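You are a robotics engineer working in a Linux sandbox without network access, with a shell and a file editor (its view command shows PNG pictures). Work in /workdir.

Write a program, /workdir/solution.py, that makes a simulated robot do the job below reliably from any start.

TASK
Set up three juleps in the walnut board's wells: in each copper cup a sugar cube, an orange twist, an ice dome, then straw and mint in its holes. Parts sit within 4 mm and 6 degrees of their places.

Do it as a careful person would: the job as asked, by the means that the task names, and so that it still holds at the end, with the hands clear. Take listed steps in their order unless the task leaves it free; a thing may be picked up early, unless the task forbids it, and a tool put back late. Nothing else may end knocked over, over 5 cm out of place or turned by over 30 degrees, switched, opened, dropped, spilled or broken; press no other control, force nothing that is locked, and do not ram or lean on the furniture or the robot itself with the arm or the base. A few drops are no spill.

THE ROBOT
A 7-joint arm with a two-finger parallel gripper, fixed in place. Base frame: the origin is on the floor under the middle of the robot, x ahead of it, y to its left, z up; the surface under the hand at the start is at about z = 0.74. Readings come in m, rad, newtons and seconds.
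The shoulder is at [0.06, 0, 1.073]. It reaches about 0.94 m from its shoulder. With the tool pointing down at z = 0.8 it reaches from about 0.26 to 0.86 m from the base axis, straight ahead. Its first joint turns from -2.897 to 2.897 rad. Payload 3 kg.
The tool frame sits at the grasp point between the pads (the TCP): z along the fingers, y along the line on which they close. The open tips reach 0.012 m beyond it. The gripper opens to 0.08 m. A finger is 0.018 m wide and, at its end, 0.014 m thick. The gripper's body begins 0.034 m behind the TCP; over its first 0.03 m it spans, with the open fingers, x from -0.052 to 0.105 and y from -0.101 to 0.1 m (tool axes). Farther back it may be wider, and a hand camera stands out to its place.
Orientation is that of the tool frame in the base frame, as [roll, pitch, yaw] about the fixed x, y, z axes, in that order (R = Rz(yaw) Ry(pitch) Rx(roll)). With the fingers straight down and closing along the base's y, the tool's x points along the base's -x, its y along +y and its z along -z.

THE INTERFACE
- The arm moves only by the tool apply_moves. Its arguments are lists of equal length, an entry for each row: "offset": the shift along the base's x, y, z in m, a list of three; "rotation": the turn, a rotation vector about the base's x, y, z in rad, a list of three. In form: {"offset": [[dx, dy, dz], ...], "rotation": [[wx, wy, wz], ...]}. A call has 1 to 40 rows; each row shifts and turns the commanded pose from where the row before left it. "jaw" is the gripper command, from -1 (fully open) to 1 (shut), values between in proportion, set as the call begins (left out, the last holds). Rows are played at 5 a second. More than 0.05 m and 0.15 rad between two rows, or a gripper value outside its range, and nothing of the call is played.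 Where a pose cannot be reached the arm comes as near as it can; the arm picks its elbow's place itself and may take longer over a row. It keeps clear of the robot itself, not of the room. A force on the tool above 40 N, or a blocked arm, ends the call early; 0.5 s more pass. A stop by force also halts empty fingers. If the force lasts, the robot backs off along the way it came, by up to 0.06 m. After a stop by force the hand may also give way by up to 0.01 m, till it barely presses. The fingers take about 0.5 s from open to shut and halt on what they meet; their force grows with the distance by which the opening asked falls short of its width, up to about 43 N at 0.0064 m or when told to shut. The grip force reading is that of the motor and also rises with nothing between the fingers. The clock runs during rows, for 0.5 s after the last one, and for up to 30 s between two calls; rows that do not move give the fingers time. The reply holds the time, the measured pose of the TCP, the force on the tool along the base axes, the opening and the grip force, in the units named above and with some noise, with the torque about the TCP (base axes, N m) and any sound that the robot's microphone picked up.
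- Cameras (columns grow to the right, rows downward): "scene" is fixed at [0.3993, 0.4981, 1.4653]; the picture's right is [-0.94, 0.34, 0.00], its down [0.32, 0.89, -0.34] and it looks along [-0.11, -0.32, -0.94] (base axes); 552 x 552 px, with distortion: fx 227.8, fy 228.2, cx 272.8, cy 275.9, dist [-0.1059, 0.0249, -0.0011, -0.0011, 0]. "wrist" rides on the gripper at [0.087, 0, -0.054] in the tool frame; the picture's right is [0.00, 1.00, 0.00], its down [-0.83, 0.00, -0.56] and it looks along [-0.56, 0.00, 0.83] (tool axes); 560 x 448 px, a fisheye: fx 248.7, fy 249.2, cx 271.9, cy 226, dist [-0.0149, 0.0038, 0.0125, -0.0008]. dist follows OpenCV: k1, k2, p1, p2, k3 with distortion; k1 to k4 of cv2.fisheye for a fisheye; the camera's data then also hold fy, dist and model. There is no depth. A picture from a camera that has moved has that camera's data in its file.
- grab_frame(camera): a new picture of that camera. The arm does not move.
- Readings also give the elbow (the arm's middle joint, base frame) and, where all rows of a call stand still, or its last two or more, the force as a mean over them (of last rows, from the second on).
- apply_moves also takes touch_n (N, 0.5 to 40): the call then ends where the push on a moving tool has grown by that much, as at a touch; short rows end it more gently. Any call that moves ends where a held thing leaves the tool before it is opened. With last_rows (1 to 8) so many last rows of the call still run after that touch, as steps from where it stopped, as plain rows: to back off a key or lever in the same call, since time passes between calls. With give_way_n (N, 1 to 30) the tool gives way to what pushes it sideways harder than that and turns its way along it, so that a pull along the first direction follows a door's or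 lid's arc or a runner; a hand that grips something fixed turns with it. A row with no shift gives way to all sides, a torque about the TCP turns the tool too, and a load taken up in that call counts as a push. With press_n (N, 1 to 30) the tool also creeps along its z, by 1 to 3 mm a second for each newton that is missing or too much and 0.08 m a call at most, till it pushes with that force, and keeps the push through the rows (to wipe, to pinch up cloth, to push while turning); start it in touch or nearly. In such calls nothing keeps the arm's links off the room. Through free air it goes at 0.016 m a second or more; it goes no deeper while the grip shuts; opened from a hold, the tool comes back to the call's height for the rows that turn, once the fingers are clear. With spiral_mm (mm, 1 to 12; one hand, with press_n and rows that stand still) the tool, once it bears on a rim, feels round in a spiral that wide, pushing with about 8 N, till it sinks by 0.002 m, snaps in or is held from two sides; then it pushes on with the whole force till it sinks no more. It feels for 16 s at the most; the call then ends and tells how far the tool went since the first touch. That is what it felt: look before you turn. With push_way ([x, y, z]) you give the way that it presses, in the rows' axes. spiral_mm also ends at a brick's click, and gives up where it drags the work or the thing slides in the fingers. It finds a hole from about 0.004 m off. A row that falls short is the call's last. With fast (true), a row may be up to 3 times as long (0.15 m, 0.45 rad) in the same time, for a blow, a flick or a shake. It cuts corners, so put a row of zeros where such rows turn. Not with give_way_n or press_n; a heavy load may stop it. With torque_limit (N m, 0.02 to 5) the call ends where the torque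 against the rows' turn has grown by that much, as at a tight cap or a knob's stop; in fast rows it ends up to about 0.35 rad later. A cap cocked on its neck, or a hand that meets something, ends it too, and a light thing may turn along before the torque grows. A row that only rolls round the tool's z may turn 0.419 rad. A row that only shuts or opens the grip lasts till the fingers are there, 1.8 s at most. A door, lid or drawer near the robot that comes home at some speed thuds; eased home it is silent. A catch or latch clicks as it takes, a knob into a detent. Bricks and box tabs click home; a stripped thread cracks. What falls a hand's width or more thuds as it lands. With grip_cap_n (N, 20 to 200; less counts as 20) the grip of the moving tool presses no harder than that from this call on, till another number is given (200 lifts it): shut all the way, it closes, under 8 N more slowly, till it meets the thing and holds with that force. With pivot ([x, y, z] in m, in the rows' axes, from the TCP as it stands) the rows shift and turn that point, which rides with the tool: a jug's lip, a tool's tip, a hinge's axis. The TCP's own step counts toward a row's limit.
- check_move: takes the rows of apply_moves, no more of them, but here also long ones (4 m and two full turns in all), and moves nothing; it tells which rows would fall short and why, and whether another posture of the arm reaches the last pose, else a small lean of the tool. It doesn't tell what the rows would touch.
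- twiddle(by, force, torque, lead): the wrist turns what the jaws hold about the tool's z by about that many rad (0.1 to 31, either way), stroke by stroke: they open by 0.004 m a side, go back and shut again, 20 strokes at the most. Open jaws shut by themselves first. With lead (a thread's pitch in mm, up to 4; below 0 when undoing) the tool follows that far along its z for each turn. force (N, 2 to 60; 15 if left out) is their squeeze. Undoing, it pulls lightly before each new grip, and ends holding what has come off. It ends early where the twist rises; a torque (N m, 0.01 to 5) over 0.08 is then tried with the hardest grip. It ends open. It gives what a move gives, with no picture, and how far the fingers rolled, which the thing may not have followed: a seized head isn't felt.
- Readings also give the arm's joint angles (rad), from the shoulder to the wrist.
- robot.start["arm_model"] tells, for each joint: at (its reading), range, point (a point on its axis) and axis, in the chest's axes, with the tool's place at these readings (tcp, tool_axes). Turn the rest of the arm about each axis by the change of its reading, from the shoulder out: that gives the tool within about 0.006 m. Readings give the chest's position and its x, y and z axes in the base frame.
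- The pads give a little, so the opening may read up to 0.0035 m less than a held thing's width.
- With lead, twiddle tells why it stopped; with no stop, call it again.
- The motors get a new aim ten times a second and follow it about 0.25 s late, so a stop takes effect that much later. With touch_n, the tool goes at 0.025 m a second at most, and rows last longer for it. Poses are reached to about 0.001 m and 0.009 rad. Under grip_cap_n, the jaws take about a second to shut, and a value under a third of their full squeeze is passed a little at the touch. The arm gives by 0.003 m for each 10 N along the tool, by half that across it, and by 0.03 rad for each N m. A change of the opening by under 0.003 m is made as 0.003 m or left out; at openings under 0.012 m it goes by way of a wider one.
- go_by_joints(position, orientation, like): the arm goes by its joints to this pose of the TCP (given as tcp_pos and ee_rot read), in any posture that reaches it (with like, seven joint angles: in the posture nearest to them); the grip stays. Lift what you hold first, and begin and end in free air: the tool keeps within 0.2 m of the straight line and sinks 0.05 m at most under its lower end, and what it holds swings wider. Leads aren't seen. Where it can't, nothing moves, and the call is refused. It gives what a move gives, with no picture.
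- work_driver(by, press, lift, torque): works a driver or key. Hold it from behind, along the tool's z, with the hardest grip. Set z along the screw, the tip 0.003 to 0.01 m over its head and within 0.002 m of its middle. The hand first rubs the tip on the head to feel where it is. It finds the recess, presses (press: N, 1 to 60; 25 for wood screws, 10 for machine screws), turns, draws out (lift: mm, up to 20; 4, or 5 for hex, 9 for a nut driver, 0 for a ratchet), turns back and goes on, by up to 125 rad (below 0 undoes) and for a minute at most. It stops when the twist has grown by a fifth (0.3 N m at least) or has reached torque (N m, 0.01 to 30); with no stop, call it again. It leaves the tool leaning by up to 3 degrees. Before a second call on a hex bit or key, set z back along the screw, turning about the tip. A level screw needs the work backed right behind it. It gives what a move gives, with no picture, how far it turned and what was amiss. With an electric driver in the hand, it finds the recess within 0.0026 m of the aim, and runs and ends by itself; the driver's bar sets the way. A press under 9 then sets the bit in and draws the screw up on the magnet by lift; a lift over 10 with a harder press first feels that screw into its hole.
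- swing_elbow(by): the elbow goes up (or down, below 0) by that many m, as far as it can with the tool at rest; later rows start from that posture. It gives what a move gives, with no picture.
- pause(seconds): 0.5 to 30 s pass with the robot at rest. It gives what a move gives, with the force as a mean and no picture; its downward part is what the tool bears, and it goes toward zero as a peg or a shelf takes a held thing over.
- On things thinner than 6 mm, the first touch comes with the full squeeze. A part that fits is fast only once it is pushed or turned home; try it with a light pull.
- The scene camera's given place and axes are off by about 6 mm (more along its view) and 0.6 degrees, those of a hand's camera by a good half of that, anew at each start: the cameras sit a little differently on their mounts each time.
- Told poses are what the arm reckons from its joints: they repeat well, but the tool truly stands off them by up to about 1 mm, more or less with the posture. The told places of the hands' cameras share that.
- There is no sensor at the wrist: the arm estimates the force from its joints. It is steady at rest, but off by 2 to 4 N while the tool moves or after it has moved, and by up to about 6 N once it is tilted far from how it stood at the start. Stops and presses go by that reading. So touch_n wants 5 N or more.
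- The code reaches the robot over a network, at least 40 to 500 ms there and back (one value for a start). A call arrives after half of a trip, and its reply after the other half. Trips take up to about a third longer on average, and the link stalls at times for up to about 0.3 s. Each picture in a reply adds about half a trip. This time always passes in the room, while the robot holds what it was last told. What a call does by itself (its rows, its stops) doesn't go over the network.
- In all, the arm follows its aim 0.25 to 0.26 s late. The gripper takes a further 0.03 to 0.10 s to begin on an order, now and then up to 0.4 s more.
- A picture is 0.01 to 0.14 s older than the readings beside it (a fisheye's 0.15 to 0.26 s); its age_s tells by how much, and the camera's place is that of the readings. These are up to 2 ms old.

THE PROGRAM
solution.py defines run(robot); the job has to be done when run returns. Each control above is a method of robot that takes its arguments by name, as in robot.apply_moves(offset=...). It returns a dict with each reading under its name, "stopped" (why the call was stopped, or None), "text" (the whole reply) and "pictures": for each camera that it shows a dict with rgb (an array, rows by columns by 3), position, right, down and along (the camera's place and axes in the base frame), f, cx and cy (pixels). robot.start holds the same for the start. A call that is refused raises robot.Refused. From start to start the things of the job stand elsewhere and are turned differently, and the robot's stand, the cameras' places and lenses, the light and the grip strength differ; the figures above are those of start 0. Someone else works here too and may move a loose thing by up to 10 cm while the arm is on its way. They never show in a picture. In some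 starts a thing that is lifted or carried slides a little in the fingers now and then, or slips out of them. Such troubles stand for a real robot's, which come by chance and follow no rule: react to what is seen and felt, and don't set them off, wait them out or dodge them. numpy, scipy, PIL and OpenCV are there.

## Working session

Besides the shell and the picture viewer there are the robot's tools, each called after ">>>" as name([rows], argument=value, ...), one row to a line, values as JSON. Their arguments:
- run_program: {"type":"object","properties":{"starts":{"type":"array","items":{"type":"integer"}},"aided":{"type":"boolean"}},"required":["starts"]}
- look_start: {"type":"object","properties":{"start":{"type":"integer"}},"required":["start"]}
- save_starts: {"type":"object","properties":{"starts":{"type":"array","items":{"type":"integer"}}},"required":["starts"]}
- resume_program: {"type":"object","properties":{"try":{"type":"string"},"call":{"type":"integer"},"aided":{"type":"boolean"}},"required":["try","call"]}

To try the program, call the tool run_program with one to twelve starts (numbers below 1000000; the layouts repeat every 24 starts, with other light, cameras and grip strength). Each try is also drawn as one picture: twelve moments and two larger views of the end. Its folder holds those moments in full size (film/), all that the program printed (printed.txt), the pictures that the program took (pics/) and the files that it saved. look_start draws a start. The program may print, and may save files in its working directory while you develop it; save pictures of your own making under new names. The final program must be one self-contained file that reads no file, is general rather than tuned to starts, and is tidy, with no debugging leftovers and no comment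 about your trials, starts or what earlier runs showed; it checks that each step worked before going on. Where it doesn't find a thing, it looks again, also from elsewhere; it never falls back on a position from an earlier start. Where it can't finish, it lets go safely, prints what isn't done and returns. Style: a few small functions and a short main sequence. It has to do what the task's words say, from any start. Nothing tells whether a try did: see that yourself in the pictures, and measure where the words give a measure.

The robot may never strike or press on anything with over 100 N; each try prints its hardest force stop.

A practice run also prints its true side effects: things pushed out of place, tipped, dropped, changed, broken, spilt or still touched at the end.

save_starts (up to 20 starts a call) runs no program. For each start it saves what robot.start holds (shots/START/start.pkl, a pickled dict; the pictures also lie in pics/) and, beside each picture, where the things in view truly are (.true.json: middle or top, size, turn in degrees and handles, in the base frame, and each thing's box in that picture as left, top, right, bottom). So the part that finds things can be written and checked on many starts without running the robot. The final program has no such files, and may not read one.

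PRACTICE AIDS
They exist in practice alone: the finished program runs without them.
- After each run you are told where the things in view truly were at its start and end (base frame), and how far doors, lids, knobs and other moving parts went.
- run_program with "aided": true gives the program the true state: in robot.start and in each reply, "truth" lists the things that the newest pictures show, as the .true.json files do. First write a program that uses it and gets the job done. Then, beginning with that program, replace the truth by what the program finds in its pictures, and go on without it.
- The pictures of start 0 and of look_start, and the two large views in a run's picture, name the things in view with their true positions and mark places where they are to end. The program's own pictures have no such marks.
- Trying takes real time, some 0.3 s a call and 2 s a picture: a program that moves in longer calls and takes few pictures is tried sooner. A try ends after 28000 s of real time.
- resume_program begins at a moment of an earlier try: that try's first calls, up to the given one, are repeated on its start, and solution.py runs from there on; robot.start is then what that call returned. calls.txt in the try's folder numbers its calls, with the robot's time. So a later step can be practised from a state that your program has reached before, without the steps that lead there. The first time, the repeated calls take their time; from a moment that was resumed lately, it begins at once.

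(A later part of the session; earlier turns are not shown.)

```bash
cd /workdir && cat src/f_stick.py src/g_room.py
```

```text
# ------------------------------------------------------------------ finding straws and stalks

def leaf(picture):
    return ramp(np.minimum(-1.5 * picture.red - 0.6 * picture.blue, -0.9 * picture.blue + 0.05), 0.08, 0.32)


def soot(picture):
    return ramp(picture.light, -0.5, -1.15) * ramp(picture.red, 0.3, 0.15)


def thin(layer):
    """What is left of a layer without its broad patches."""
    return cv2.morphologyEx(layer, cv2.MORPH_TOPHAT, cv2.getStructuringElement(cv2.MORPH_ELLIPSE, (19, 19)))


def agreed_points(pictures, layers, middle, reach):
    """Points in the room on which the marked pixels of several pictures agree."""
    rng, cloud, levels = np.random.default_rng(0), [], COUNTER + np.arange(0.001, 0.14, 0.002)
    wide = [cv2.dilate(layer, np.ones((2, 2))) for layer in layers]
    for picture, layer in zip(pictures, layers):
        smooth = cv2.GaussianBlur(layer, (0, 0), 1.5)
        crest = (smooth >= cv2.dilate(smooth, np.ones((1, 3)))) | (smooth >= cv2.dilate(smooth, np.ones((3, 1))))
        pixels = np.argwhere(crest & (layer > 0.5) & (picture.free > 0))[:, ::-1]
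        if len(pixels):
            ground = picture.on_level(pixels, COUNTER + 0.03)
            pixels = pixels[np.maximum(np.abs(ground - middle)[:, :2].max(1) - reach,
                                       np.linalg.norm(ground - picture.place, axis=1) - 0.5) < 0.03]
        if len(pixels):
            pixels = rng.permutation(pixels)[:700]
            rays = picture.rays(pixels)[:, None]
            points = picture.place + rays * (levels[:, None] - picture.place[2]) / rays[..., 2:]
            others = [k for k, other in enumerate(pictures) if other is not picture]
            support = blend([pictures[k] for k in others], [wide[k] for k in others], points)
            cloud.append(points[np.arange(len(points)), support.argmax(1)][support.max(1) > 0.45])
    return np.vstack(cloud + [np.zeros((0, 3))])


def straight_runs(cloud, most=8):
    """Stretches of a stick's length that a cloud covers well, as their middle and direction."""
    rng, runs, cloud = np.random.default_rng(0), [], thinned(cloud, 0.002)
    while len(cloud) > 10 and len(runs) < most:
        best = (0, None)
        for a in cloud[rng.integers(len(cloud), size=150)]:
            near = cloud[np.linalg.norm(cloud - a, axis=1) < 0.1] - a
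            ways = unit(rng.permutation(near[np.linalg.norm(near, axis=1) > 0.03])[:30])
            along = ways @ near.T
            close = (near ** 2).sum(1) - along ** 2 < 0.0025 ** 2
            for k in np.argsort(-close.sum(1))[:6]:
                covered = len(np.unique(np.round(along[k, close[k]] / 0.004)))
                if covered > best[0]:
                    best = (covered, near[close[k]] + a)
        if best[0] < 9:
            break
        middle = best[1].mean(0)
        way = np.linalg.svd(best[1] - middle, full_matrices=False)[2][0]
        runs.append((middle, way))
        along = (cloud - middle) @ way
        cloud = cloud[(np.linalg.norm(cloud - middle - np.outer(along, way), axis=1) > 0.007) | (abs(along) > 0.1)]
    return runs


def fit_line(pictures, layers, start, end, radius):
    """Fits a stretch of a stick to the stripes that it makes in the pictures; tells the share that was met."""
    share = 0.0
    for reach in (0.005, 0.003):
        way, steps = unit(end - start), np.linspace(0, 1, 24)[:, None]
        points, span, marks = start + steps * (end - start), np.arange(-40, 41) * (reach + 2 * radius) / 40, []
        stripe = np.where(np.abs(span) < radius, 1.0, -1.0)[np.abs(span) < 2 * radius]
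        for picture, layer in zip(pictures, layers):
            across = unit(np.cross(way, points - picture.place))
            pixels, weight = picture.view_of(points[:, None] + span[:, None] * across[:, None])
            slant = np.linalg.norm(np.cross(way, unit(points - picture.place)), axis=1)
            match = ndimage.correlate1d(picture.at(layer, pixels), 2 * stripe / len(stripe), mode="nearest")
            match[:, np.abs(span) > reach] = -1.0
            crest = np.maximum(match - 0.7 * match.max(1, keepdims=True), 0.0) + 1e-9
            spot = points + across * (crest @ span / crest.sum(1))[:, None]
            normal = unit(np.cross(way, spot - picture.place))
            marks.append(np.c_[steps, normal, (normal * spot).sum(1), weight.min(1) * slant ** 2, match.max(1)])
        marks = np.vstack(marks)
        step, normal, level = marks[:, :1], marks[:, 1:4], marks[:, 4]
        weight, clear = marks[:, 5] / (marks[:, 5].max() + 1e-9), ramp(marks[:, 6], 0.15, 0.45)
        rows = np.c_[(1 - step) * normal, step * normal]
        ends = prior = np.r_[start, end]
        for _ in range(8):
            gap = (rows @ ends - level) / 0.0006
            trust = weight * clear / (1 + gap ** 2)
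            ends = prior + np.linalg.solve((rows.T * trust) @ rows + 0.01 * np.eye(6), (rows.T * trust) @ (level - rows @ prior))
        start, end = ends[:3], ends[3:]
        share = (weight * clear * (np.abs(gap) < 2)).sum() / (weight.sum() + 1e-9)
    return start, end, share


def line_end(pictures, layers, guess, way, reach):
    """Where a stripe that runs along way stops, near the guess, and how sharply."""
    span = np.arange(-reach, reach, 0.0004)
    profile = blend(pictures, layers, guess + np.outer(span, way))
    drop = -ndimage.gaussian_filter1d(profile, 5.0, order=1, mode="nearest")
    return guess + span[drop.argmax()] * way, drop.max() * 12.5


def fit_mint(pictures, middle, way):
    """The stalk whose stem runs through middle."""
    layers, span = [leaf(p) for p in pictures], np.arange(-0.11, 0.11, 0.002)
    line = middle + np.outer(span, way)
    green = [ramp(-1.5 * p.red - 0.6 * p.blue, 0.12, 0.3) for p in pictures]
    bulk = ndimage.gaussian_filter1d(blend(pictures, green, line[:, None] + ring_round(way, 0.007)).mean(1), 2.5)
    core, options = blend(pictures, layers, line), []
    for side in (1, -1):
        behind = side * (span[:, None] - span)
        stem = (behind > 0.015) & (behind < CROWN)
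        score = np.minimum(bulk, 0.6) + 0.2 * bulk + (stem * (core - bulk)).sum(1) / 47
        options.append((score.max(), side, score.argmax()))
    _, side, at = max(options)
    stands = side * way[2] > 0.9  # in the block, which hides its foot, while its leaves hide its neck
    far, near = (0.072, 0.036) if stands else (0.1, 0.022)
    low, high, share = fit_line(pictures, layers, line[at] - far * side * way, line[at] - near * side * way, STEM_RADIUS)
    way = unit(high - low)
    foot, sharp = line_end(pictures, layers, low - 0.011 * way, -way, 0.008)
    if stands or sharp < 0.3:
        foot = low + (far - CROWN) * way
    if stands and abs(foot[2] - COUNTER) < 0.03:
        foot = foot + (COUNTER + 0.006 - foot[2]) * way
    grounded = min(foot[2], (foot + CROWN * way)[2] - 0.012) < COUNTER + 0.03
    return Part(MINT, foot, bearing(way), way, quality=share * (bulk[at] > 0.3) * grounded)


def find_mint(pictures, middle, reach):
    cloud = agreed_points(pictures, [thin(leaf(p)) for p in pictures], middle, reach + 0.06)
    return sure([fit_mint(pictures, *run) for run in straight_runs(cloud)], 0.42)


def fit_straw(pictures, middle, way):
    """The straw that runs through middle, measured from its upper end."""
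    layers, way = [soot(p) for p in pictures], way * np.sign(way[2] + 1e-9)
    low, high, _ = fit_line(pictures, layers, middle - 0.025 * way, middle + 0.025 * way, STRAW_RADIUS)
    way = unit(high - low)
    line = (low + high) / 2 + np.outer(np.arange(-0.02, 0.11, 0.002), way)
    stripe = blend(pictures, layers, line) - blend(pictures, layers, line[:, None] + ring_round(way, 0.009)).mean(1)
    top = line[np.argmax(np.cumsum(stripe - 0.25))]
    low, high, share = fit_line(pictures, layers, top - 0.08 * way, top - 0.008 * way, STRAW_RADIUS)
    way = unit(high - low)
    top, _ = line_end(pictures, layers, high + 0.008 * way, way, 0.012)
    foot = top - STICK * way
    if way[2] > 0.95 and abs(foot[2] - COUNTER - 0.012) < 0.014:
        return Part(STRAW, foot + (COUNTER + 0.006 - foot[2]) * way, way=way, quality=share)
    return Part(STRAW, foot, way=way, quality=0.0)


def find_straws(pictures, middle, reach):
    cloud = agreed_points(pictures, [thin(soot(p)) for p in pictures], middle, reach)
    return sure([fit_straw(pictures, *run) for run in straight_runs(cloud[cloud[:, 2] > COUNTER + 0.04], 12)], 0.6)


def stain(kind, picture):
    return leaf(picture) if kind is MINT else soot(picture)


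def fit_planted(kind, pictures, seat, depth=HOLE_DEPTH):
    """The straw or stalk that stands in a hole, measured from this height over its foot upward."""
    layers = [stain(kind, picture) for picture in pictures]
    rises = np.linspace(0.006, 0.034 if kind is MINT else 0.062, 8)[:, None]
    trials = np.stack(np.meshgrid(*[np.linspace(-1, 1, count) for count in (7, 7, 1, 13, 13, 1)]), -1).reshape(-1, 1, 6)
    lines = seat + depth * UP + trials[..., :3] * [0.0045, 0.0045, 0] + rises * (UP + trials[..., 3:] * [0.16, 0.16, 0])
    line = lines[blend(pictures, [cv2.GaussianBlur(layer, (0, 0), 2) for layer in layers], lines).mean(1).argmax()]
    low, high, share = fit_line(pictures, layers, line[0], line[-1], kind.outline[0][1])
    way = unit(high - low)
    return Part(kind, low + way * (seat[2] - low[2]) / way[2], way=way, quality=share)


def straw_end(picture, guess, way, reach, width):
    """How far beyond the guess a straw that runs along way ends, and how sharply that end stands out.
    Only what is dark over this width counts, so that a straw that stands farther off need not."""
    span, across = np.linspace(-reach, reach, 61), np.outer(np.linspace(-width, width, 17), picture.tool.R[:, 1])
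    gray = picture.at(picture.gray, picture.pixels(guess + across[:, None] + np.outer(span, way)))
    gray = ndimage.maximum_filter1d(gray, 9, axis=0)[4:-4].min(0, keepdims=True)
    return steepest(gray, span)[0][0], steepest(np.log(gray + 0.05), span)[1][0]


def slide_of(picture, pose):
    """How far a straw that was held at this pose has slid up between the fingers, as far as its upper end shows."""
    top, way = pose(STICK * UP), pose.R[:, 2]
    sight = top - picture.place
    top = top - STRAW_RADIUS * np.sign(sight @ way) * unit(sight - way * (sight @ way))
    slide, sharp = straw_end(picture, top, way, 0.012, 0.004)
    row = top + (slide - 0.002) * way + np.outer([-0.006, 0, 0.006], picture.tool.R[:, 1])
    left, middle, right = picture.at(picture.gray, picture.pixels(row))
    return slide if sharp > 750 and (slide < 0.003 or (slide < 0.0085 and min(left, right) > 1.4 * middle)) else 0.0


def fit_held(picture, kind, pose):
    """The straw or stalk that hangs from the fingers about at this pose, measured by its free end."""
    layers, radius = [stain(kind, picture)], kind.outline[0][1]
    length = pose.inverse()(picture.tool.p)[2]
    low, high, share = fit_line([picture], layers, pose(0.008 * UP), pose((length - 0.03) * UP), radius)
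    way = unit(high - low)
    end, sharp = line_end([picture], layers, low - 0.008 * way, -way, 0.025)
    if kind is STRAW:
        end = end - way * straw_end(picture, end, -way, 0.02, 0.0015)[0]
    lens = picture.place + radius * unit(np.cross(way, np.cross(end - picture.place, way)))
    top, ray = high + 0.03 * way - lens, unit(end - picture.place)
    foot = lens + ray * (ray @ top + np.sqrt(max((ray @ top) ** 2 - top @ top + length ** 2, 0.0)))
    return hung(kind, pose, foot, lens + top, share * (sharp > 0.3))


def stick_shows(pictures, stick):
    line = stick.pose(np.outer(np.linspace(0.06, 0.115, 12), UP))
    return blend(pictures, [cv2.dilate(stain(stick.kind, picture), np.ones((7, 7))) for picture in pictures], line).mean() > 0.5


def still_shows(picture, part):
    """Tells whether a picture from just over a part shows it where it is thought to be."""
    kind = part.kind
    if kind in (STRAW, MINT):
        return stick_shows([picture], part)
    if part.fallen:
        return True
    seen, least = {CUP: lambda: (fit_cup([picture], part.pose(CUP_HEIGHT * UP)), 0.55),
                   DOME: lambda: (fit_dome([picture], part.pose(HOLE_HEIGHT * UP), part.yaw), 0.6),
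                   CUBE: lambda: (fit_cube([picture], part.pose(CUBE_SIDE * UP)), 0.6),
                   TWIST: lambda: (fit_twist([picture], part.pose(TWIST_TOP * UP)), 0.35)}[kind]()
    return seen.quality > least and apart(seen.foot, part.foot) < 0.004


FINDERS = {BOARD.name: find_boards, CUP.name: find_cups, CUBE.name: find_cubes, TWIST.name: find_twists,
           DOME.name: find_domes, STRAW.name: find_straws, MINT.name: find_mint}


def find(kind, pictures, middle, reach, **where):
    """The things of a kind that the pictures show within reach of a place, the best seen first."""
    return [part for part in FINDERS[kind.name](pictures, middle, reach, **where) if apart(part.middle, middle) < reach]


# ------------------------------------------------------------------ what stands on the counter

class Pair:
    """The heights that two pictures, taken side by side from one level, show by stereo."""
    CELL, LEVEL, RANGE = 0.0013, COUNTER - 0.012, 128

    def __init__(self, a, b):
        self.lens, base = a.place, apart(a.place, b.place)
        along = heading(bearing(b.place - a.place))
        self.axes = self.CELL * np.array([np.cross(UP, along), along])
        self.corner = at_height(a.place, self.LEVEL) - np.array([277, 231 + self.RANGE]) @ self.axes
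        rows, columns = np.indices((554, 540 + self.RANGE), np.int16)
        plane = np.dstack([rows, columns]) @ np.float32(self.axes) + np.float32(self.corner)
        spots = [picture.pixels(plane) for picture in (a, b)]
        lift = np.uint8(np.clip(110 * np.sqrt(np.arange(256) / 50), 0, 255))
        left, right = (lift[picture.at(picture.rgb, at)] for picture, at in zip((a, b), spots))
        matcher = cv2.StereoSGBM_create(0, self.RANGE, 5, P1=300, P2=2400, disp12MaxDiff=1, uniquenessRatio=10,
                                        speckleWindowSize=60, speckleRange=2, mode=cv2.STEREO_SGBM_MODE_SGBM_3WAY)
        shift = np.float32(matcher.compute(left, right)) / 16
        free = [cv2.erode(p.at(p.free, at), np.ones((7, 7))) > 0 for p, at in zip((a, b), spots)]
        known = (shift > 0) & free[0] & free[1][rows, np.clip(columns - np.int16(shift), 0, columns)]
        points = plane + (np.float32(self.lens) - plane) * (shift / (float(base / self.CELL) + shift))[..., None]
        self.rise = np.float16(np.where(known, points[..., 2] - COUNTER, np.nan))
        raised = points[..., 2] > COUNTER + 0.012
        self.points = thinned(np.vstack([points[::2, ::2][(known & raised)[::2, ::2]],
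                                         points[::12, ::12][(known & ~raised)[::12, ::12]]]), 0.003)

    def gap(self, points):
        """How far below the points the surface is seen, along the lines of sight; nan where unknown."""
        spot = self.lens + (points - self.lens) * ((self.LEVEL - self.lens[2]) / (points[:, 2:] - self.lens[2]))
        cells = np.round(self.axes @ (spot - self.corner).T / self.CELL ** 2)
        return points[:, 2] - COUNTER - ndimage.map_coordinates(np.float32(self.rise), cells, order=0, cval=np.nan)


def surfaces(pictures):
    """Points on the counter and on what stands there, where the stereo pairs of a row of pictures agree."""
    pairs = [Pair(a, b) for a, b in zip(pictures, pictures[1:])
             if 0.03 < apart(a.place, b.place) < 0.12 and abs(a.place[2] - b.place[2]) < 0.004]
    kept = []
    for points in np.array_split(thinned(np.vstack([pair.points for pair in pairs]), 0.003), 8):
        gaps = np.array([pair.gap(points) for pair in pairs])
        agree, through = (np.abs(gaps) < 0.005).sum(0), (gaps > 0.012).sum(0)
        kept.append(points[(agree >= 3) & (agree > 0.8 * through)])
    return np.vstack(kept)


def plain_marble(pictures, middle):
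    """A map of where the counter shows bright and without colour."""
    return blend(pictures, (ramp(p.light, -0.75, -0.45) * ramp(np.hypot(p.red, p.blue), 0.2, 0.12) for p in pictures),
                 Grid(middle, Relief.REACH, 0.004).points(COUNTER))


def hand_skin(width):
    """Points on the fingers, the gripper's body, the camera and the wrist, in the tool frame."""
    boxes = [([-0.021, -0.102, -0.044], [0.021, 0.102, -0.034], 0.005),
             ([-0.032, -0.104, -0.1], [0.032, 0.104, -0.042], 0.006),
             ([-0.052, -0.021, -0.085], [0.11, 0.021, -0.041], 0.006)]
    for side in (-1, 1):
        for back, front, thick in ((0.002, FINGERTIP, 0.015), (-0.01, 0.002, 0.02), (-0.034, -0.01, 0.026)):
            boxes.append(([-PAD[0], side * width / 2, back], [PAD[0], side * (width / 2 + thick), front], 0.004))
    wrist = [radius * circle(40) - back * UP for back, radius in zip(np.arange(0.1, 0.3, 0.01), [0.047] * 5 + [0.062] * 15)]
    return np.vstack([box_skin(*box) for box in boxes] + wrist)


def tray_rim(parts, margin, height):
    """Points on the rim of the low tray in which these parts lie."""
    if len(parts) < 2:
        return np.zeros((0, 3))
    middle, size, angle = cv2.minAreaRect(np.float32([part.foot[:2] for part in parts]))
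    half = np.r_[np.divide(size, 2) + margin, 0.0]
    points = box_skin(-half, half, 0.0015)
    points = points[(np.abs(points) > half - 0.005)[:, :2].any(1)]
    return Pose(at_height(middle, COUNTER + height), turn(np.radians(angle) * UP))(points)


class Relief:
    """The height of everything on the counter, to keep the hand and its load clear of it."""
    REACH = 0.8
    MARGINS = (0.0, 0.003, 0.006, 0.010, 0.016)
    FINES = (12.0, 3.0, 1.2, 0.5, 0.2)

    def __init__(self, points, plain, parts, middle, far):
        self.grid = Grid(middle, self.REACH, 0.002)
        self.counter = cv2.morphologyEx(self.drawn(points), cv2.MORPH_CLOSE, self.disc(0.02)) > 0
        self.counter &= cv2.resize(plain, self.counter.shape) > 0.5
        own = cv2.dilate(self.drawn(np.vstack([part.pose(skin(part.kind)) for part in parts])), self.disc(0.011))
        small, domes = ([part for part in parts if part.kind in kinds] for kinds in ((CUBE, TWIST), (DOME,)))
        self.dish_rim = self.drawn(tray_rim(small, 0.028, 0.009))
        self.rims = np.maximum(self.dish_rim, self.drawn(tray_rim(domes, 0.039, 0.012)))
        dish = cv2.dilate(self.drawn(np.reshape([part.pose(0.025 * UP) for part in small], (-1, 3))), self.disc(0.05))
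        self.taken = (dish > 0) | (own > COUNTER + 0.06)
        points = points[points[:, 2] > np.maximum(np.maximum(own + 0.015, dish), COUNTER + 0.018)[self.cells(points)]]
        area = self.patch_area(points)
        cards = points[((points - middle) @ far > 0.15) & (points[:, 2] > COUNTER + 0.045) & (area > 0.002)][::3]
        self.fixed = cv2.dilate(self.drawn(points[area > 0.00012]), np.ones((2, 2)))
        self.fixed = np.clip(cv2.medianBlur(self.fixed, 5), self.fixed - 0.005, self.fixed)
        for rise in np.arange(0, 0.22, 0.005):  # the tops of the leaning cards lie too near the camera for stereo
            higher = cards + rise * (UP + np.tan(np.radians(30)) * far)
            self.fixed = np.maximum(self.fixed, cv2.dilate(self.drawn(higher[higher[:, 2] < 1.01]), np.ones((2, 2))))
        block = [part.pose(0.036 * UP) for part in parts if part.kind in (STRAW, MINT) and part.way[2] > 0.99]
        self.fixed = np.maximum(self.fixed, cv2.dilate(self.drawn(np.reshape(block, (-1, 3))), self.disc(0.012)))
        self.stand(parts)

    def patch_area(self, points):
        """The area of the connected patch that each point belongs to. Tiny patches are noise."""
        patches = cv2.morphologyEx(np.uint8(self.drawn(points) > 0), cv2.MORPH_CLOSE, np.ones((3, 3)))
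        labels = cv2.connectedComponents(patches)[1]
        return np.bincount(labels.ravel())[labels[self.cells(points)]] * self.grid.cell ** 2

    def disc(self, radius):
        size = 2 * int(np.ceil(radius / self.grid.cell)) + 1
        return cv2.getStructuringElement(cv2.MORPH_ELLIPSE, (size, size))

    def cells(self, points):
        cells = np.clip(np.round(self.grid.cells(points)).astype(int), 0, self.grid.size - 1)
        return cells[..., 1], cells[..., 0]

    def drawn(self, points):
        image = np.zeros((self.grid.size, self.grid.size), np.float32)
        np.maximum.at(image, self.cells(points), points[:, 2].astype(np.float32))
        return image

    def stand(self, parts):
        """Takes these parts as standing among the fixed things."""
        heights = np.maximum(self.fixed, self.drawn(np.vstack([part.pose(skin(part.kind)) for part in parts])))
        self.ceilings = [cv2.dilate(heights, self.disc(margin)) + margin for margin in self.MARGINS]
        return self

    def fine(self, points):
        """A cost that grows as the points come near to anything, or to what stands above them."""
        if points[:, 2].min() < COUNTER + 0.001:
            return np.inf
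        cells = self.cells(points)
        depths = [(ceiling[cells] - points[:, 2]).max() for ceiling in self.ceilings]
        return (sum(fine * (0.3 + 0.7 * ramp(depth, 0, 0.015)) for fine, depth in zip(self.FINES, depths) if depth > 0)
                + 2 * ramp((self.rims[cells] - points[:, 2]).max(), 0.002, 0.006))

    def fouls(self, points):
        """The share of the points that lie inside something."""
        return np.mean(np.maximum(self.ceilings[0], self.rims)[self.cells(points)] > points[:, 2])

    def open_spots(self):
        """Places on the bare counter, those with the most room round them first."""
        def room(blocked):
            return cv2.distanceTransform(np.uint8(~blocked), cv2.DIST_L2, 5) * self.grid.cell

        level = np.minimum(room(~self.counter), room(self.taken | (self.ceilings[0] > 0)))
        return self.grid.peaks(np.minimum(level, 0.09) + 0.2 * np.minimum(room(self.ceilings[0] > COUNTER + 0.04), 0.2)
                               + 0.01 * level, 0.06, 0.02, COUNTER, most=60)

    def headroom(self, points):
        """How far the points have to be raised to pass over everything."""
        return (np.maximum(self.ceilings[-1][self.cells(points)], COUNTER + 0.03) - points[:, 2]).max()
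```

```bash
cd /workdir && cat src/j_count.py src/i_hand.py
```

```text
# ------------------------------------------------------------------ knowing the counter

class Counter:
    """The board, the parts that lie loose, and those that have been put in their places."""
    REACH = 0.45  # of the area round the centre that is surveyed; the hand follows no part beyond it

    def __init__(self, hand, middle, far):
        self.hand, self.middle, self.far = hand, middle, far
        self.centre = middle - 0.1 * heading(far) - 0.03 * heading(far + np.pi / 2)
        self.board, self.loose, self.placed = None, [], [{}, {}, {}]
        self.planner = None

    def things(self, *but):
        placed = [part for well in self.placed for part in well.values()]
        return [part for part in [self.board, *self.loose, *placed] if part not in but]

    def lying_stalks(self):
        return [part for part in self.loose if part.kind is MINT and part.way[2] < 0.9]

    def covers(self, spot, margin=0.0):
        return apart(spot, self.centre) < self.REACH + margin

    def refresh(self):
        self.hand.relief.stand(self.things(self.hand.load))

    def host(self, kind, well):
        """What carries a part of this kind, or None while that is missing."""
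        return self.board if kind is CUP else self.placed[well].get(DOME if kind in (STRAW, MINT) else CUP)

    def dome_at(self, spot):
        return next((well[DOME] for well in self.placed if DOME in well and apart(well[DOME].foot, spot) < 0.03), None)

    def place(self, kind, well):
        """Where a part belongs on the board."""
        stack = {CUP, kind, DOME} if kind in (STRAW, MINT) else {CUP, kind}
        return self.board.pose @ Pose(np.sum([part.seat for part in stack], 0) + [(well - 1) * WELL_PITCH, 0, 0], np.eye(3))

    def seat(self, kind, well):
        """Where a part has to go, the way that what carries it has come to stand."""
        host, place = self.host(kind, well), self.place(kind, well)
        if host.kind is DOME:
            return Pose(host.pose(kind.seat), turn(host.yaw * UP))
        if kind is TWIST:  # it has to fall clear of the wall and the cube; its tail puts its middle right of its coil's
            cube = self.placed[well].get(CUBE)
            near = self.floor(well).inverse()(cube.foot)[1] - CUBE.seat[1] if cube else 0.0
            place = place.shifted(place.R @ [-0.0014, np.clip(near / 2 - 0.001, -0.0014, 0.0), 0.0])
        return place if kind is CUP else place.shifted(0.7 * at_height(host.foot - self.place(CUP, well).p, 0.0))

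    def floor(self, well):
        """The middle of a cup's floor, with the board's axes."""
        return Pose(at_height(self.placed[well][CUP].foot, self.place(CUBE, well).p[2]), self.board.pose.R)

    def contents(self, well, pictures):
        """The cube and twist that have been put into a cup, as far as the pictures show them there."""
        parts = [fit_in_cup(kind, pictures, self.floor(well)) for kind in (CUBE, TWIST) if kind in self.placed[well]]
        return [part for part in parts if part.quality > 0.5]

    def plan(self, part, seat, host=None, *gone):
        """The cost of taking a part to a seat, the grasp, and the turn of the seat that goes with it."""
        open_host = host if part.kind in (CUBE, TWIST, DOME) else None
        return self.planner.grasp(part, seat, self.things(part, *gone), self.things(part, open_host, *gone))

    def choose(self, options, part):
        """The cost of the best of the tool's poses at a part, and the grasp that it makes."""
        cost, pose = self.planner.among(self.things(part)).best(options, part.kind.opening)
        return cost, pose and part.pose.inverse() @ pose

    def count(self, kind):
        return sum(part.kind is kind for part in self.things())

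    def note(self, kind, pictures, middle, reach):
        """Replaces what was known of a kind's loose parts round a place by what the pictures show."""
        def add(parts, spacing):
            for part in parts:
                gaps = [np.linalg.norm(part.middle - other.middle) for other in self.things() if other.kind is kind]
                if len(gaps) < 3 and min(gaps, default=1.0) > spacing and self.covers(part.middle, 0.1):
                    self.loose.append(part.face(self.far - np.pi / 2) if kind.turns != ROUND and not part.fallen else part)

        known = [part for part in self.loose if part.kind is kind and apart(part.middle, middle) < reach]
        self.loose = [part for part in self.loose if part not in known]
        add(find(kind, pictures, middle, reach), 0.015)
        if kind is MINT:  # a standing one is hard to make out from above
            add([stalk for stalk in known if stalk.way[2] > 0.9 and stick_shows(pictures, stalk)], 0.03)
        if kind in (CUP, DOME) and self.count(kind) < 3:
            add(find_dropped(kind, pictures, middle, reach), 0.05)

    def look_about(self, kinds, spot):
        """Looks for the loose parts of these kinds round a place, and all over for a cup or dome, which may have rolled."""
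        self.hand.open(0.06)
        pictures = self.hand.look_round(at_height(spot, COUNTER), self.hand.joints.split(self.hand.aim)[1], 0.28)
        for kind in kinds:
            self.note(kind, pictures, spot, 0.17)
            if kind in (CUP, DOME) and self.count(kind) < 3:
                self.search([kind], self.sweep(-0.08))
        self.refresh()

    def follow_board(self):
        """Measures the board anew. If it has been shifted, so has all that stands on it."""
        self.hand.open(0.06)
        pictures = [picture for side in (-1, 1) for picture in
                    self.hand.look_round(self.board.pose([0.05 * side, 0, 0]), self.far + 0.7 * side, 0.26)]
        for board in find(BOARD, pictures, self.board.foot, 0.12):
            shift = board.face(self.board.yaw).pose @ self.board.pose.inverse()
            if max(apart(shift(end), end) for end in self.board.pose(np.outer([-1, 1], [WELL_PITCH, 0, 0]))) > 0.001:
                for part in self.things(*self.loose):
                    part.pose = shift @ part.pose
        self.refresh()

    def sweep(self, shift=0.0):
        """Pictures of the whole working area, taken in rows."""
        far, left = heading(self.far), heading(self.far + np.pi / 2)
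        rows = ((-0.21, np.linspace(0.32, -0.38, 11), 0.0), (-0.03, np.linspace(-0.38, 0.32, 11), 0.0),
                (0.1, np.linspace(0.26, -0.3, 9), np.pi))
        return [self.hand.look(self.middle + (depth + shift + 0.02 * (-1) ** k) * far + side * left + 1.07 * UP,
                               self.far + yaw, -0.25)
                for depth, sides, yaw in rows for k, side in enumerate(sides)]

    def search(self, kinds, pictures):
        for kind in kinds:
            self.note(kind, pictures, self.centre, self.REACH + 0.05)


def overview(hand, shift):
    """Frames from high over the counter, all round the front of the robot."""
    frames = []
    for azimuth, radius, yaw in ((-0.1, 0.42, 0), (0.15, 0.55, 0.7), (0.4, 0.45, 0), (0.6, 0.58, -0.7),
                                 (0.85, 0.45, 0), (1.05, 0.58, 0.7), (1.35, 0.45, 0)):
        lens = at_height(hand.joints.shoulder, 1.14) + (radius + shift) * heading(azimuth)
        hand.travel(hand.viewpoint(lens, azimuth + yaw, -0.15))
        frames.append(hand.frame())
    return frames


def survey(hand):
    """Measures the camera's mount, then finds the parts and all that stands round them."""
    for shift in (0.0, 0.06, -0.05):
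        frames = overview(hand, shift)
        hand.white = white_of([frame[0] for frame in frames])
        pictures = [Picture(*frame, hand.mount, hand.white) for frame in frames]
        hand.mount = calibrate(pictures)
        domes = np.array([dome.foot for dome in find(DOME, pictures, np.array([0.45, 0.3, 0.0]), 0.55)[:3]])
        if len(domes) >= 2:
            break
    else:
        raise Trouble("the ice domes are nowhere to be seen")
    middle = at_height(domes.mean(0), 0.0)
    row = np.linalg.svd((domes - domes.mean(0))[:, :2])[2][0]
    counter = Counter(hand, middle, bearing(middle) + wrap(bearing(row) + np.pi / 2 - bearing(middle), np.pi))
    for shift in (0.0, -0.05):
        pictures = counter.sweep(shift)
        boards = find(BOARD, pictures, middle - 0.12 * heading(counter.far), 0.4)
        if boards:
            break
    else:
        raise Trouble("the board is nowhere to be seen")
    counter.board = boards[0].face(counter.far - np.pi / 2)
    counter.search(KINDS[1:], pictures)
    hand.relief = Relief(surfaces(pictures), plain_marble(pictures, middle), counter.things(), middle,
                         heading(counter.far))
    counter.planner = Planner(hand.joints, hand.relief)
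    return counter


# ------------------------------------------------------------------ moving, looking and gripping

class Trouble(Exception):
    """Something that keeps a step from going as planned."""


class Missing(Trouble):
    """A trouble that another go at the step wouldn't mend."""


class Hand(Arm):
    """The arm with its camera and its load. It keeps clear of what its relief holds."""

    def __init__(self, robot):
        super().__init__(robot)
        self.mount, self.white, self.relief = np.zeros(6), None, None
        self.load = self.held = self.span = None
        self.sights, self.dice = [], np.random.default_rng(0)

    def shape(self):
        """Points on the hand and its load, in the tool frame."""
        load = [self.held(skin(self.load.kind, 0.004))] if self.load else []
        return np.vstack([hand_skin(self.width)] + load)

    def headroom(self, pose, shape):
        return self.relief.headroom(pose(shape)) if self.relief else 0.0

    def holds(self, kind):
        """A straw is held too lightly for the grip force to tell; the camera checks on that."""
        return abs(self.width - self.span) < 0.004 and (self.squeeze > 3 or kind is STRAW)

    def check_load(self):
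        if self.load and not self.holds(self.load.kind):
            raise Trouble(f"the {self.load.kind.name} slipped from the fingers")

    def go(self, *poses, **options):
        arrived = self.move(*poses, **options)
        self.check_load()
        if not arrived:
            raise Trouble("the arm was stopped on its way")

    def within_reach(self, pose):
        """The pose, drawn towards the middle of the arm's range as far as it has to be."""
        way = heading(self.joints.azimuth(pose.p)) * np.sign(0.55 - apart(pose.p, self.joints.shoulder))
        nearer = (pose.shifted(pull * way) for pull in np.arange(0, 0.3, 0.015))
        return next((near for near in nearer if self.joints.solve(near) is not None), pose)

    def clearance(self, shape, *poses):
        """The level at which the tool passes over everything from pose to pose, and how far that lifts it at most."""
        path = [poses[0]] + [step for start, end in zip(poses, poses[1:]) for step in self.steps(start, end, 0.015)]
        rises = np.maximum([self.headroom(pose, shape) for pose in path], 0.0)
        return max(rises + [pose.p[2] for pose in path]), rises.max()

    def go_round(self, goal):
        """Goes half the way to a pose, so that the load passes beside tall things rather than over them."""
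        shape, way = thinned(self.shape(), 0.012), self.steps(self.aim, goal, 0.015)
        half = way[len(way) // 2]
        direct = self.clearance(shape, self.aim, goal)[0]
        if direct > max(self.aim.p[2], goal.p[2]) + 0.015:
            vias = [half.shifted(far * aside) for far in (0.07, 0.14, 0.21) for aside in circle(8)]
            options = [(self.clearance(shape, self.aim, via, goal)[0] + 0.1 * apart(via.p, half.p), via) for via in vias]
            for cost, via in sorted(options, key=lambda option: option[0]):
                if cost < direct and self.joints.solve(via) is not None:
                    return self.pass_over(via.shifted(UP * max(self.headroom(via, self.shape()), 0.0)))

    def pass_over(self, goal):
        """Goes to a pose, over whatever stands in the way; tells whether the joints could follow."""
        (level, rise), way = self.clearance(self.shape(), self.aim, goal), []
        if rise > 0.001:
            way = [self.within_reach(Pose(at_height(end.p, level), end.R)) for end in (self.aim, self.aim, goal, goal)]
        arrived = self.move(*way, goal, goal, goal, goal)
        self.check_load()
        if self.stopped:
            self.move(self.pose.shifted(0.06 * UP))
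            raise Missing("the arm met something on its way")
        return arrived

    def aloft(self, pose):
        """A pose like this one, high over the counter and at an easy reach."""
        return self.within_reach(Pose(at_height(self.joints.shoulder, 1.09) + 0.47 * heading(self.joints.azimuth(pose.p)),
                                      pose.R))

    def unwind(self, goal):
        """Rises, straightening a wrist that has flipped over, and takes a fresh posture high over the goal."""
        self.pass_over(self.aloft(self.aim))
        for _ in range(8):
            if self.pose.p[2] > 0.99:
                return self.by_joints(self.aloft(goal))
            self.move(Pose(self.pose.p + 0.05 * UP, self.joints.forward(np.r_[self.q[:5], max(self.q[5], -0.2), self.q[6]])[1]))

    def travel(self, goal):
        """Goes to a pose, and unwinds the arm where it has wound itself up on the way."""
        if self.load and self.load.kind is CUP:
            self.go_round(goal)
        elif self.joints.swings_low(self.q, goal):
            self.unwind(goal)
        if not self.pass_over(goal) or self.joints.wound_up(self.q):
            self.unwind(goal)
            if not self.pass_over(goal):
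                raise Trouble("the arm couldn't get to a place")

    def frame(self):
        self.rest()
        self.check_load()
        data = self.robot.grab_frame(camera="wrist")["pictures"]["wrist"]
        self.sights.append((self.pose.R, told_axes(data)))
        return data, self.pose, self.width

    def snap(self):
        """A picture, with the tool's pose as the camera's data tell it, which is finer than the arm's reading.
        It also keeps track of a straw, which slides easily between the fingers."""
        data, pose, width = self.frame()
        tool = Pose(pose.p, told_axes(data).T @ tool_from_camera(self.sights)[0])
        picture = Picture(data, tool, width, self.mount, self.white)
        if self.load and self.load.kind is STRAW:
            self.held = self.held.backed(-slide_of(picture, tool @ self.held))
        return picture

    def level(self, axes):
        """Rocks the wrist until it comes to rest along these axes, more exactly than it can be told to."""
        goal = Pose(self.aim.p, tool_from_camera(self.sights)[1] @ axes)
        for slack in np.linspace(0.0008, 0.002, 50):
            if (np.linalg.norm(self.pose.R[:, 2] - goal.R[:, 2]) < slack + 0.0004
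                    and np.linalg.norm(self.snap().tool.R[:, 2] - axes[:, 2]) < slack):
                return
            self.go(Pose(goal.p, turn(self.dice.uniform(-0.04, 0.04, 3)) @ goal.R), goal)

    def settle(self, goal, slack=0.0004):
        """Nudges the load until its foot stands over the goal's, making up for the play in the joints."""
        for allowed in np.linspace(slack, 2 * slack, 16):
            miss = goal.p - (self.pose @ self.held).p
            if np.hypot(*miss[:2]) < allowed:
                return
            self.go(self.aim.shifted(np.clip(0.8 * miss, -0.002, 0.002) * [1, 1, 0]))

    def viewpoint(self, lens, yaw, tilt):
        """The pose that takes the camera to a place, or as near as the arm and the things on the counter let it."""
        azimuth, shape = self.joints.azimuth(lens), self.shape()
        yaw = azimuth + np.clip(0.8 + wrap(yaw - azimuth - 0.8), -1.85, 3.45)
        way = heading(azimuth) * np.sign(0.55 - apart(lens, self.joints.shoulder))
        for pull, lean in product(np.arange(0, 0.3, 0.02), (0.0, 0.15, 0.3)):
            R = turn(lean * np.cross(UP, way)) @ facing(yaw, tilt)
            pose = Pose(lens + pull * way - R @ LENS, R)
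            pose = pose.shifted(UP * max(self.headroom(pose, shape), 0.0))
            if self.joints.solve(pose) is not None:
                return pose
        return self.aim

    def look(self, lens, yaw, tilt=0.0):
        self.travel(self.viewpoint(lens, yaw, tilt))
        return self.snap()

    def look_round(self, spot, yaw, height=0.16, spread=0.3):
        """Three pictures of a spot from above, facing along yaw unless another way gets nearer."""
        best = (np.inf, [])
        for aside in (0.0, 0.5 * np.pi, -0.5 * np.pi, np.pi):
            lenses = spot + height * (UP + spread * np.array([[-1.1, 1, 0], [-1.1, -1, 0], [0.4, 0, 0]])
                                      @ turn((yaw + aside) * UP).T)
            poses = [self.viewpoint(lens, yaw + aside, -0.15) for lens in lenses]
            miss = sum(2 * apart(pose(LENS), lens) + 0.5 * (pose(LENS) - lens)[2] for pose, lens in zip(poses, lenses))
            best = min(best, (miss + 0.01 * abs(aside), poses), key=lambda option: option[0])
            if best[0] < 0.03:
                break
        pictures = []
        for pose in best[1]:
            self.travel(pose)
            pictures.append(self.snap())
        return pictures

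    def firmness(self):
        """The grip force, as the mean of a few readings."""
        readings = []
        for _ in range(4):
            self.play(self.aim)
            readings.append(self.squeeze)
        return np.mean(readings)

    def pinch_lightly(self, kind):
        """The jaws stop only roughly where asked, and would crush a straw if asked for less than its width.
        So they close to about that width until they happen to bite, and the bite lasts through a small lift."""
        here = self.aim
        for spare in np.r_[np.linspace(0.0004, 0.0001, 30), np.linspace(0.0001, 0.0, 15)]:
            self.open(kind.pinch + spare, rows=5)
            if self.squeeze > 0.9 and self.firmness() > 1.3:
                self.go(here.shifted(0.004 * UP))
                if self.firmness() > 1.1:
                    self.go(here)
                    return True
                self.go(here)
            elif self.width < kind.width - 0.0008:
                return False
            self.open(self.dice.uniform(0.013, kind.opening))
        return False

    def pinch_leaves(self):
        """Leaves give way under a firm grip, so the jaws close a little farther each time until they hold them.
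        They may bite as they meet a crown aslant: there they don't open between the steps, and let go at a bite."""
        aslant = self.span < MINT.width - 0.0006
        shortfalls = np.arange(-0.0037, 0.009, 0.0031) if aslant else np.arange(0.0023, 0.0095, 0.0009)
        for width in min(self.span + 0.0025, MINT.width) - shortfalls:
            self.open(width, rows=3 if aslant else 4)
            if self.width < width - 0.0015:
                break
            if self.squeeze > 5 and self.firmness() > 7:
                return True
            if not aslant:
                self.open(width + 0.005)
        return False

    def grip(self, part, grasp):
        """Closes on a part and works out how it sits between the pads."""
        self.span = girth(part, self.pose)
        if part.kind is STRAW:
            caught = self.pinch_lightly(STRAW)
        elif part.kind is MINT:
            caught = self.pinch_leaves()
        else:
            self.open(part.kind.pinch + self.span - part.kind.width)
            self.play(self.aim)
            caught = self.holds(part.kind)
        if not caught:
            raise Trouble(f"the fingers missed the {part.kind.name}")
        off = self.snap().tool.inverse() @ part.pose @ grasp
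        self.load, self.span = part, self.width
        self.held = Pose(off.p * [1, 0, 1], turn(turn_vector(off.R) * [0, 1, 0])) @ grasp.inverse()

    def release(self):
        """Lets go, and draws the fingers back. A stalk is first loosened, so that it can't fall sideways."""
        part, self.load = self.load, None
        part.pose = self.pose @ self.held
        if part.kind is MINT:
            self.open(self.width + 0.003, rows=4)
        self.open(parting(part.kind))
        self.go(self.aim, self.aim.backed(0.04), stride=0.015)
```

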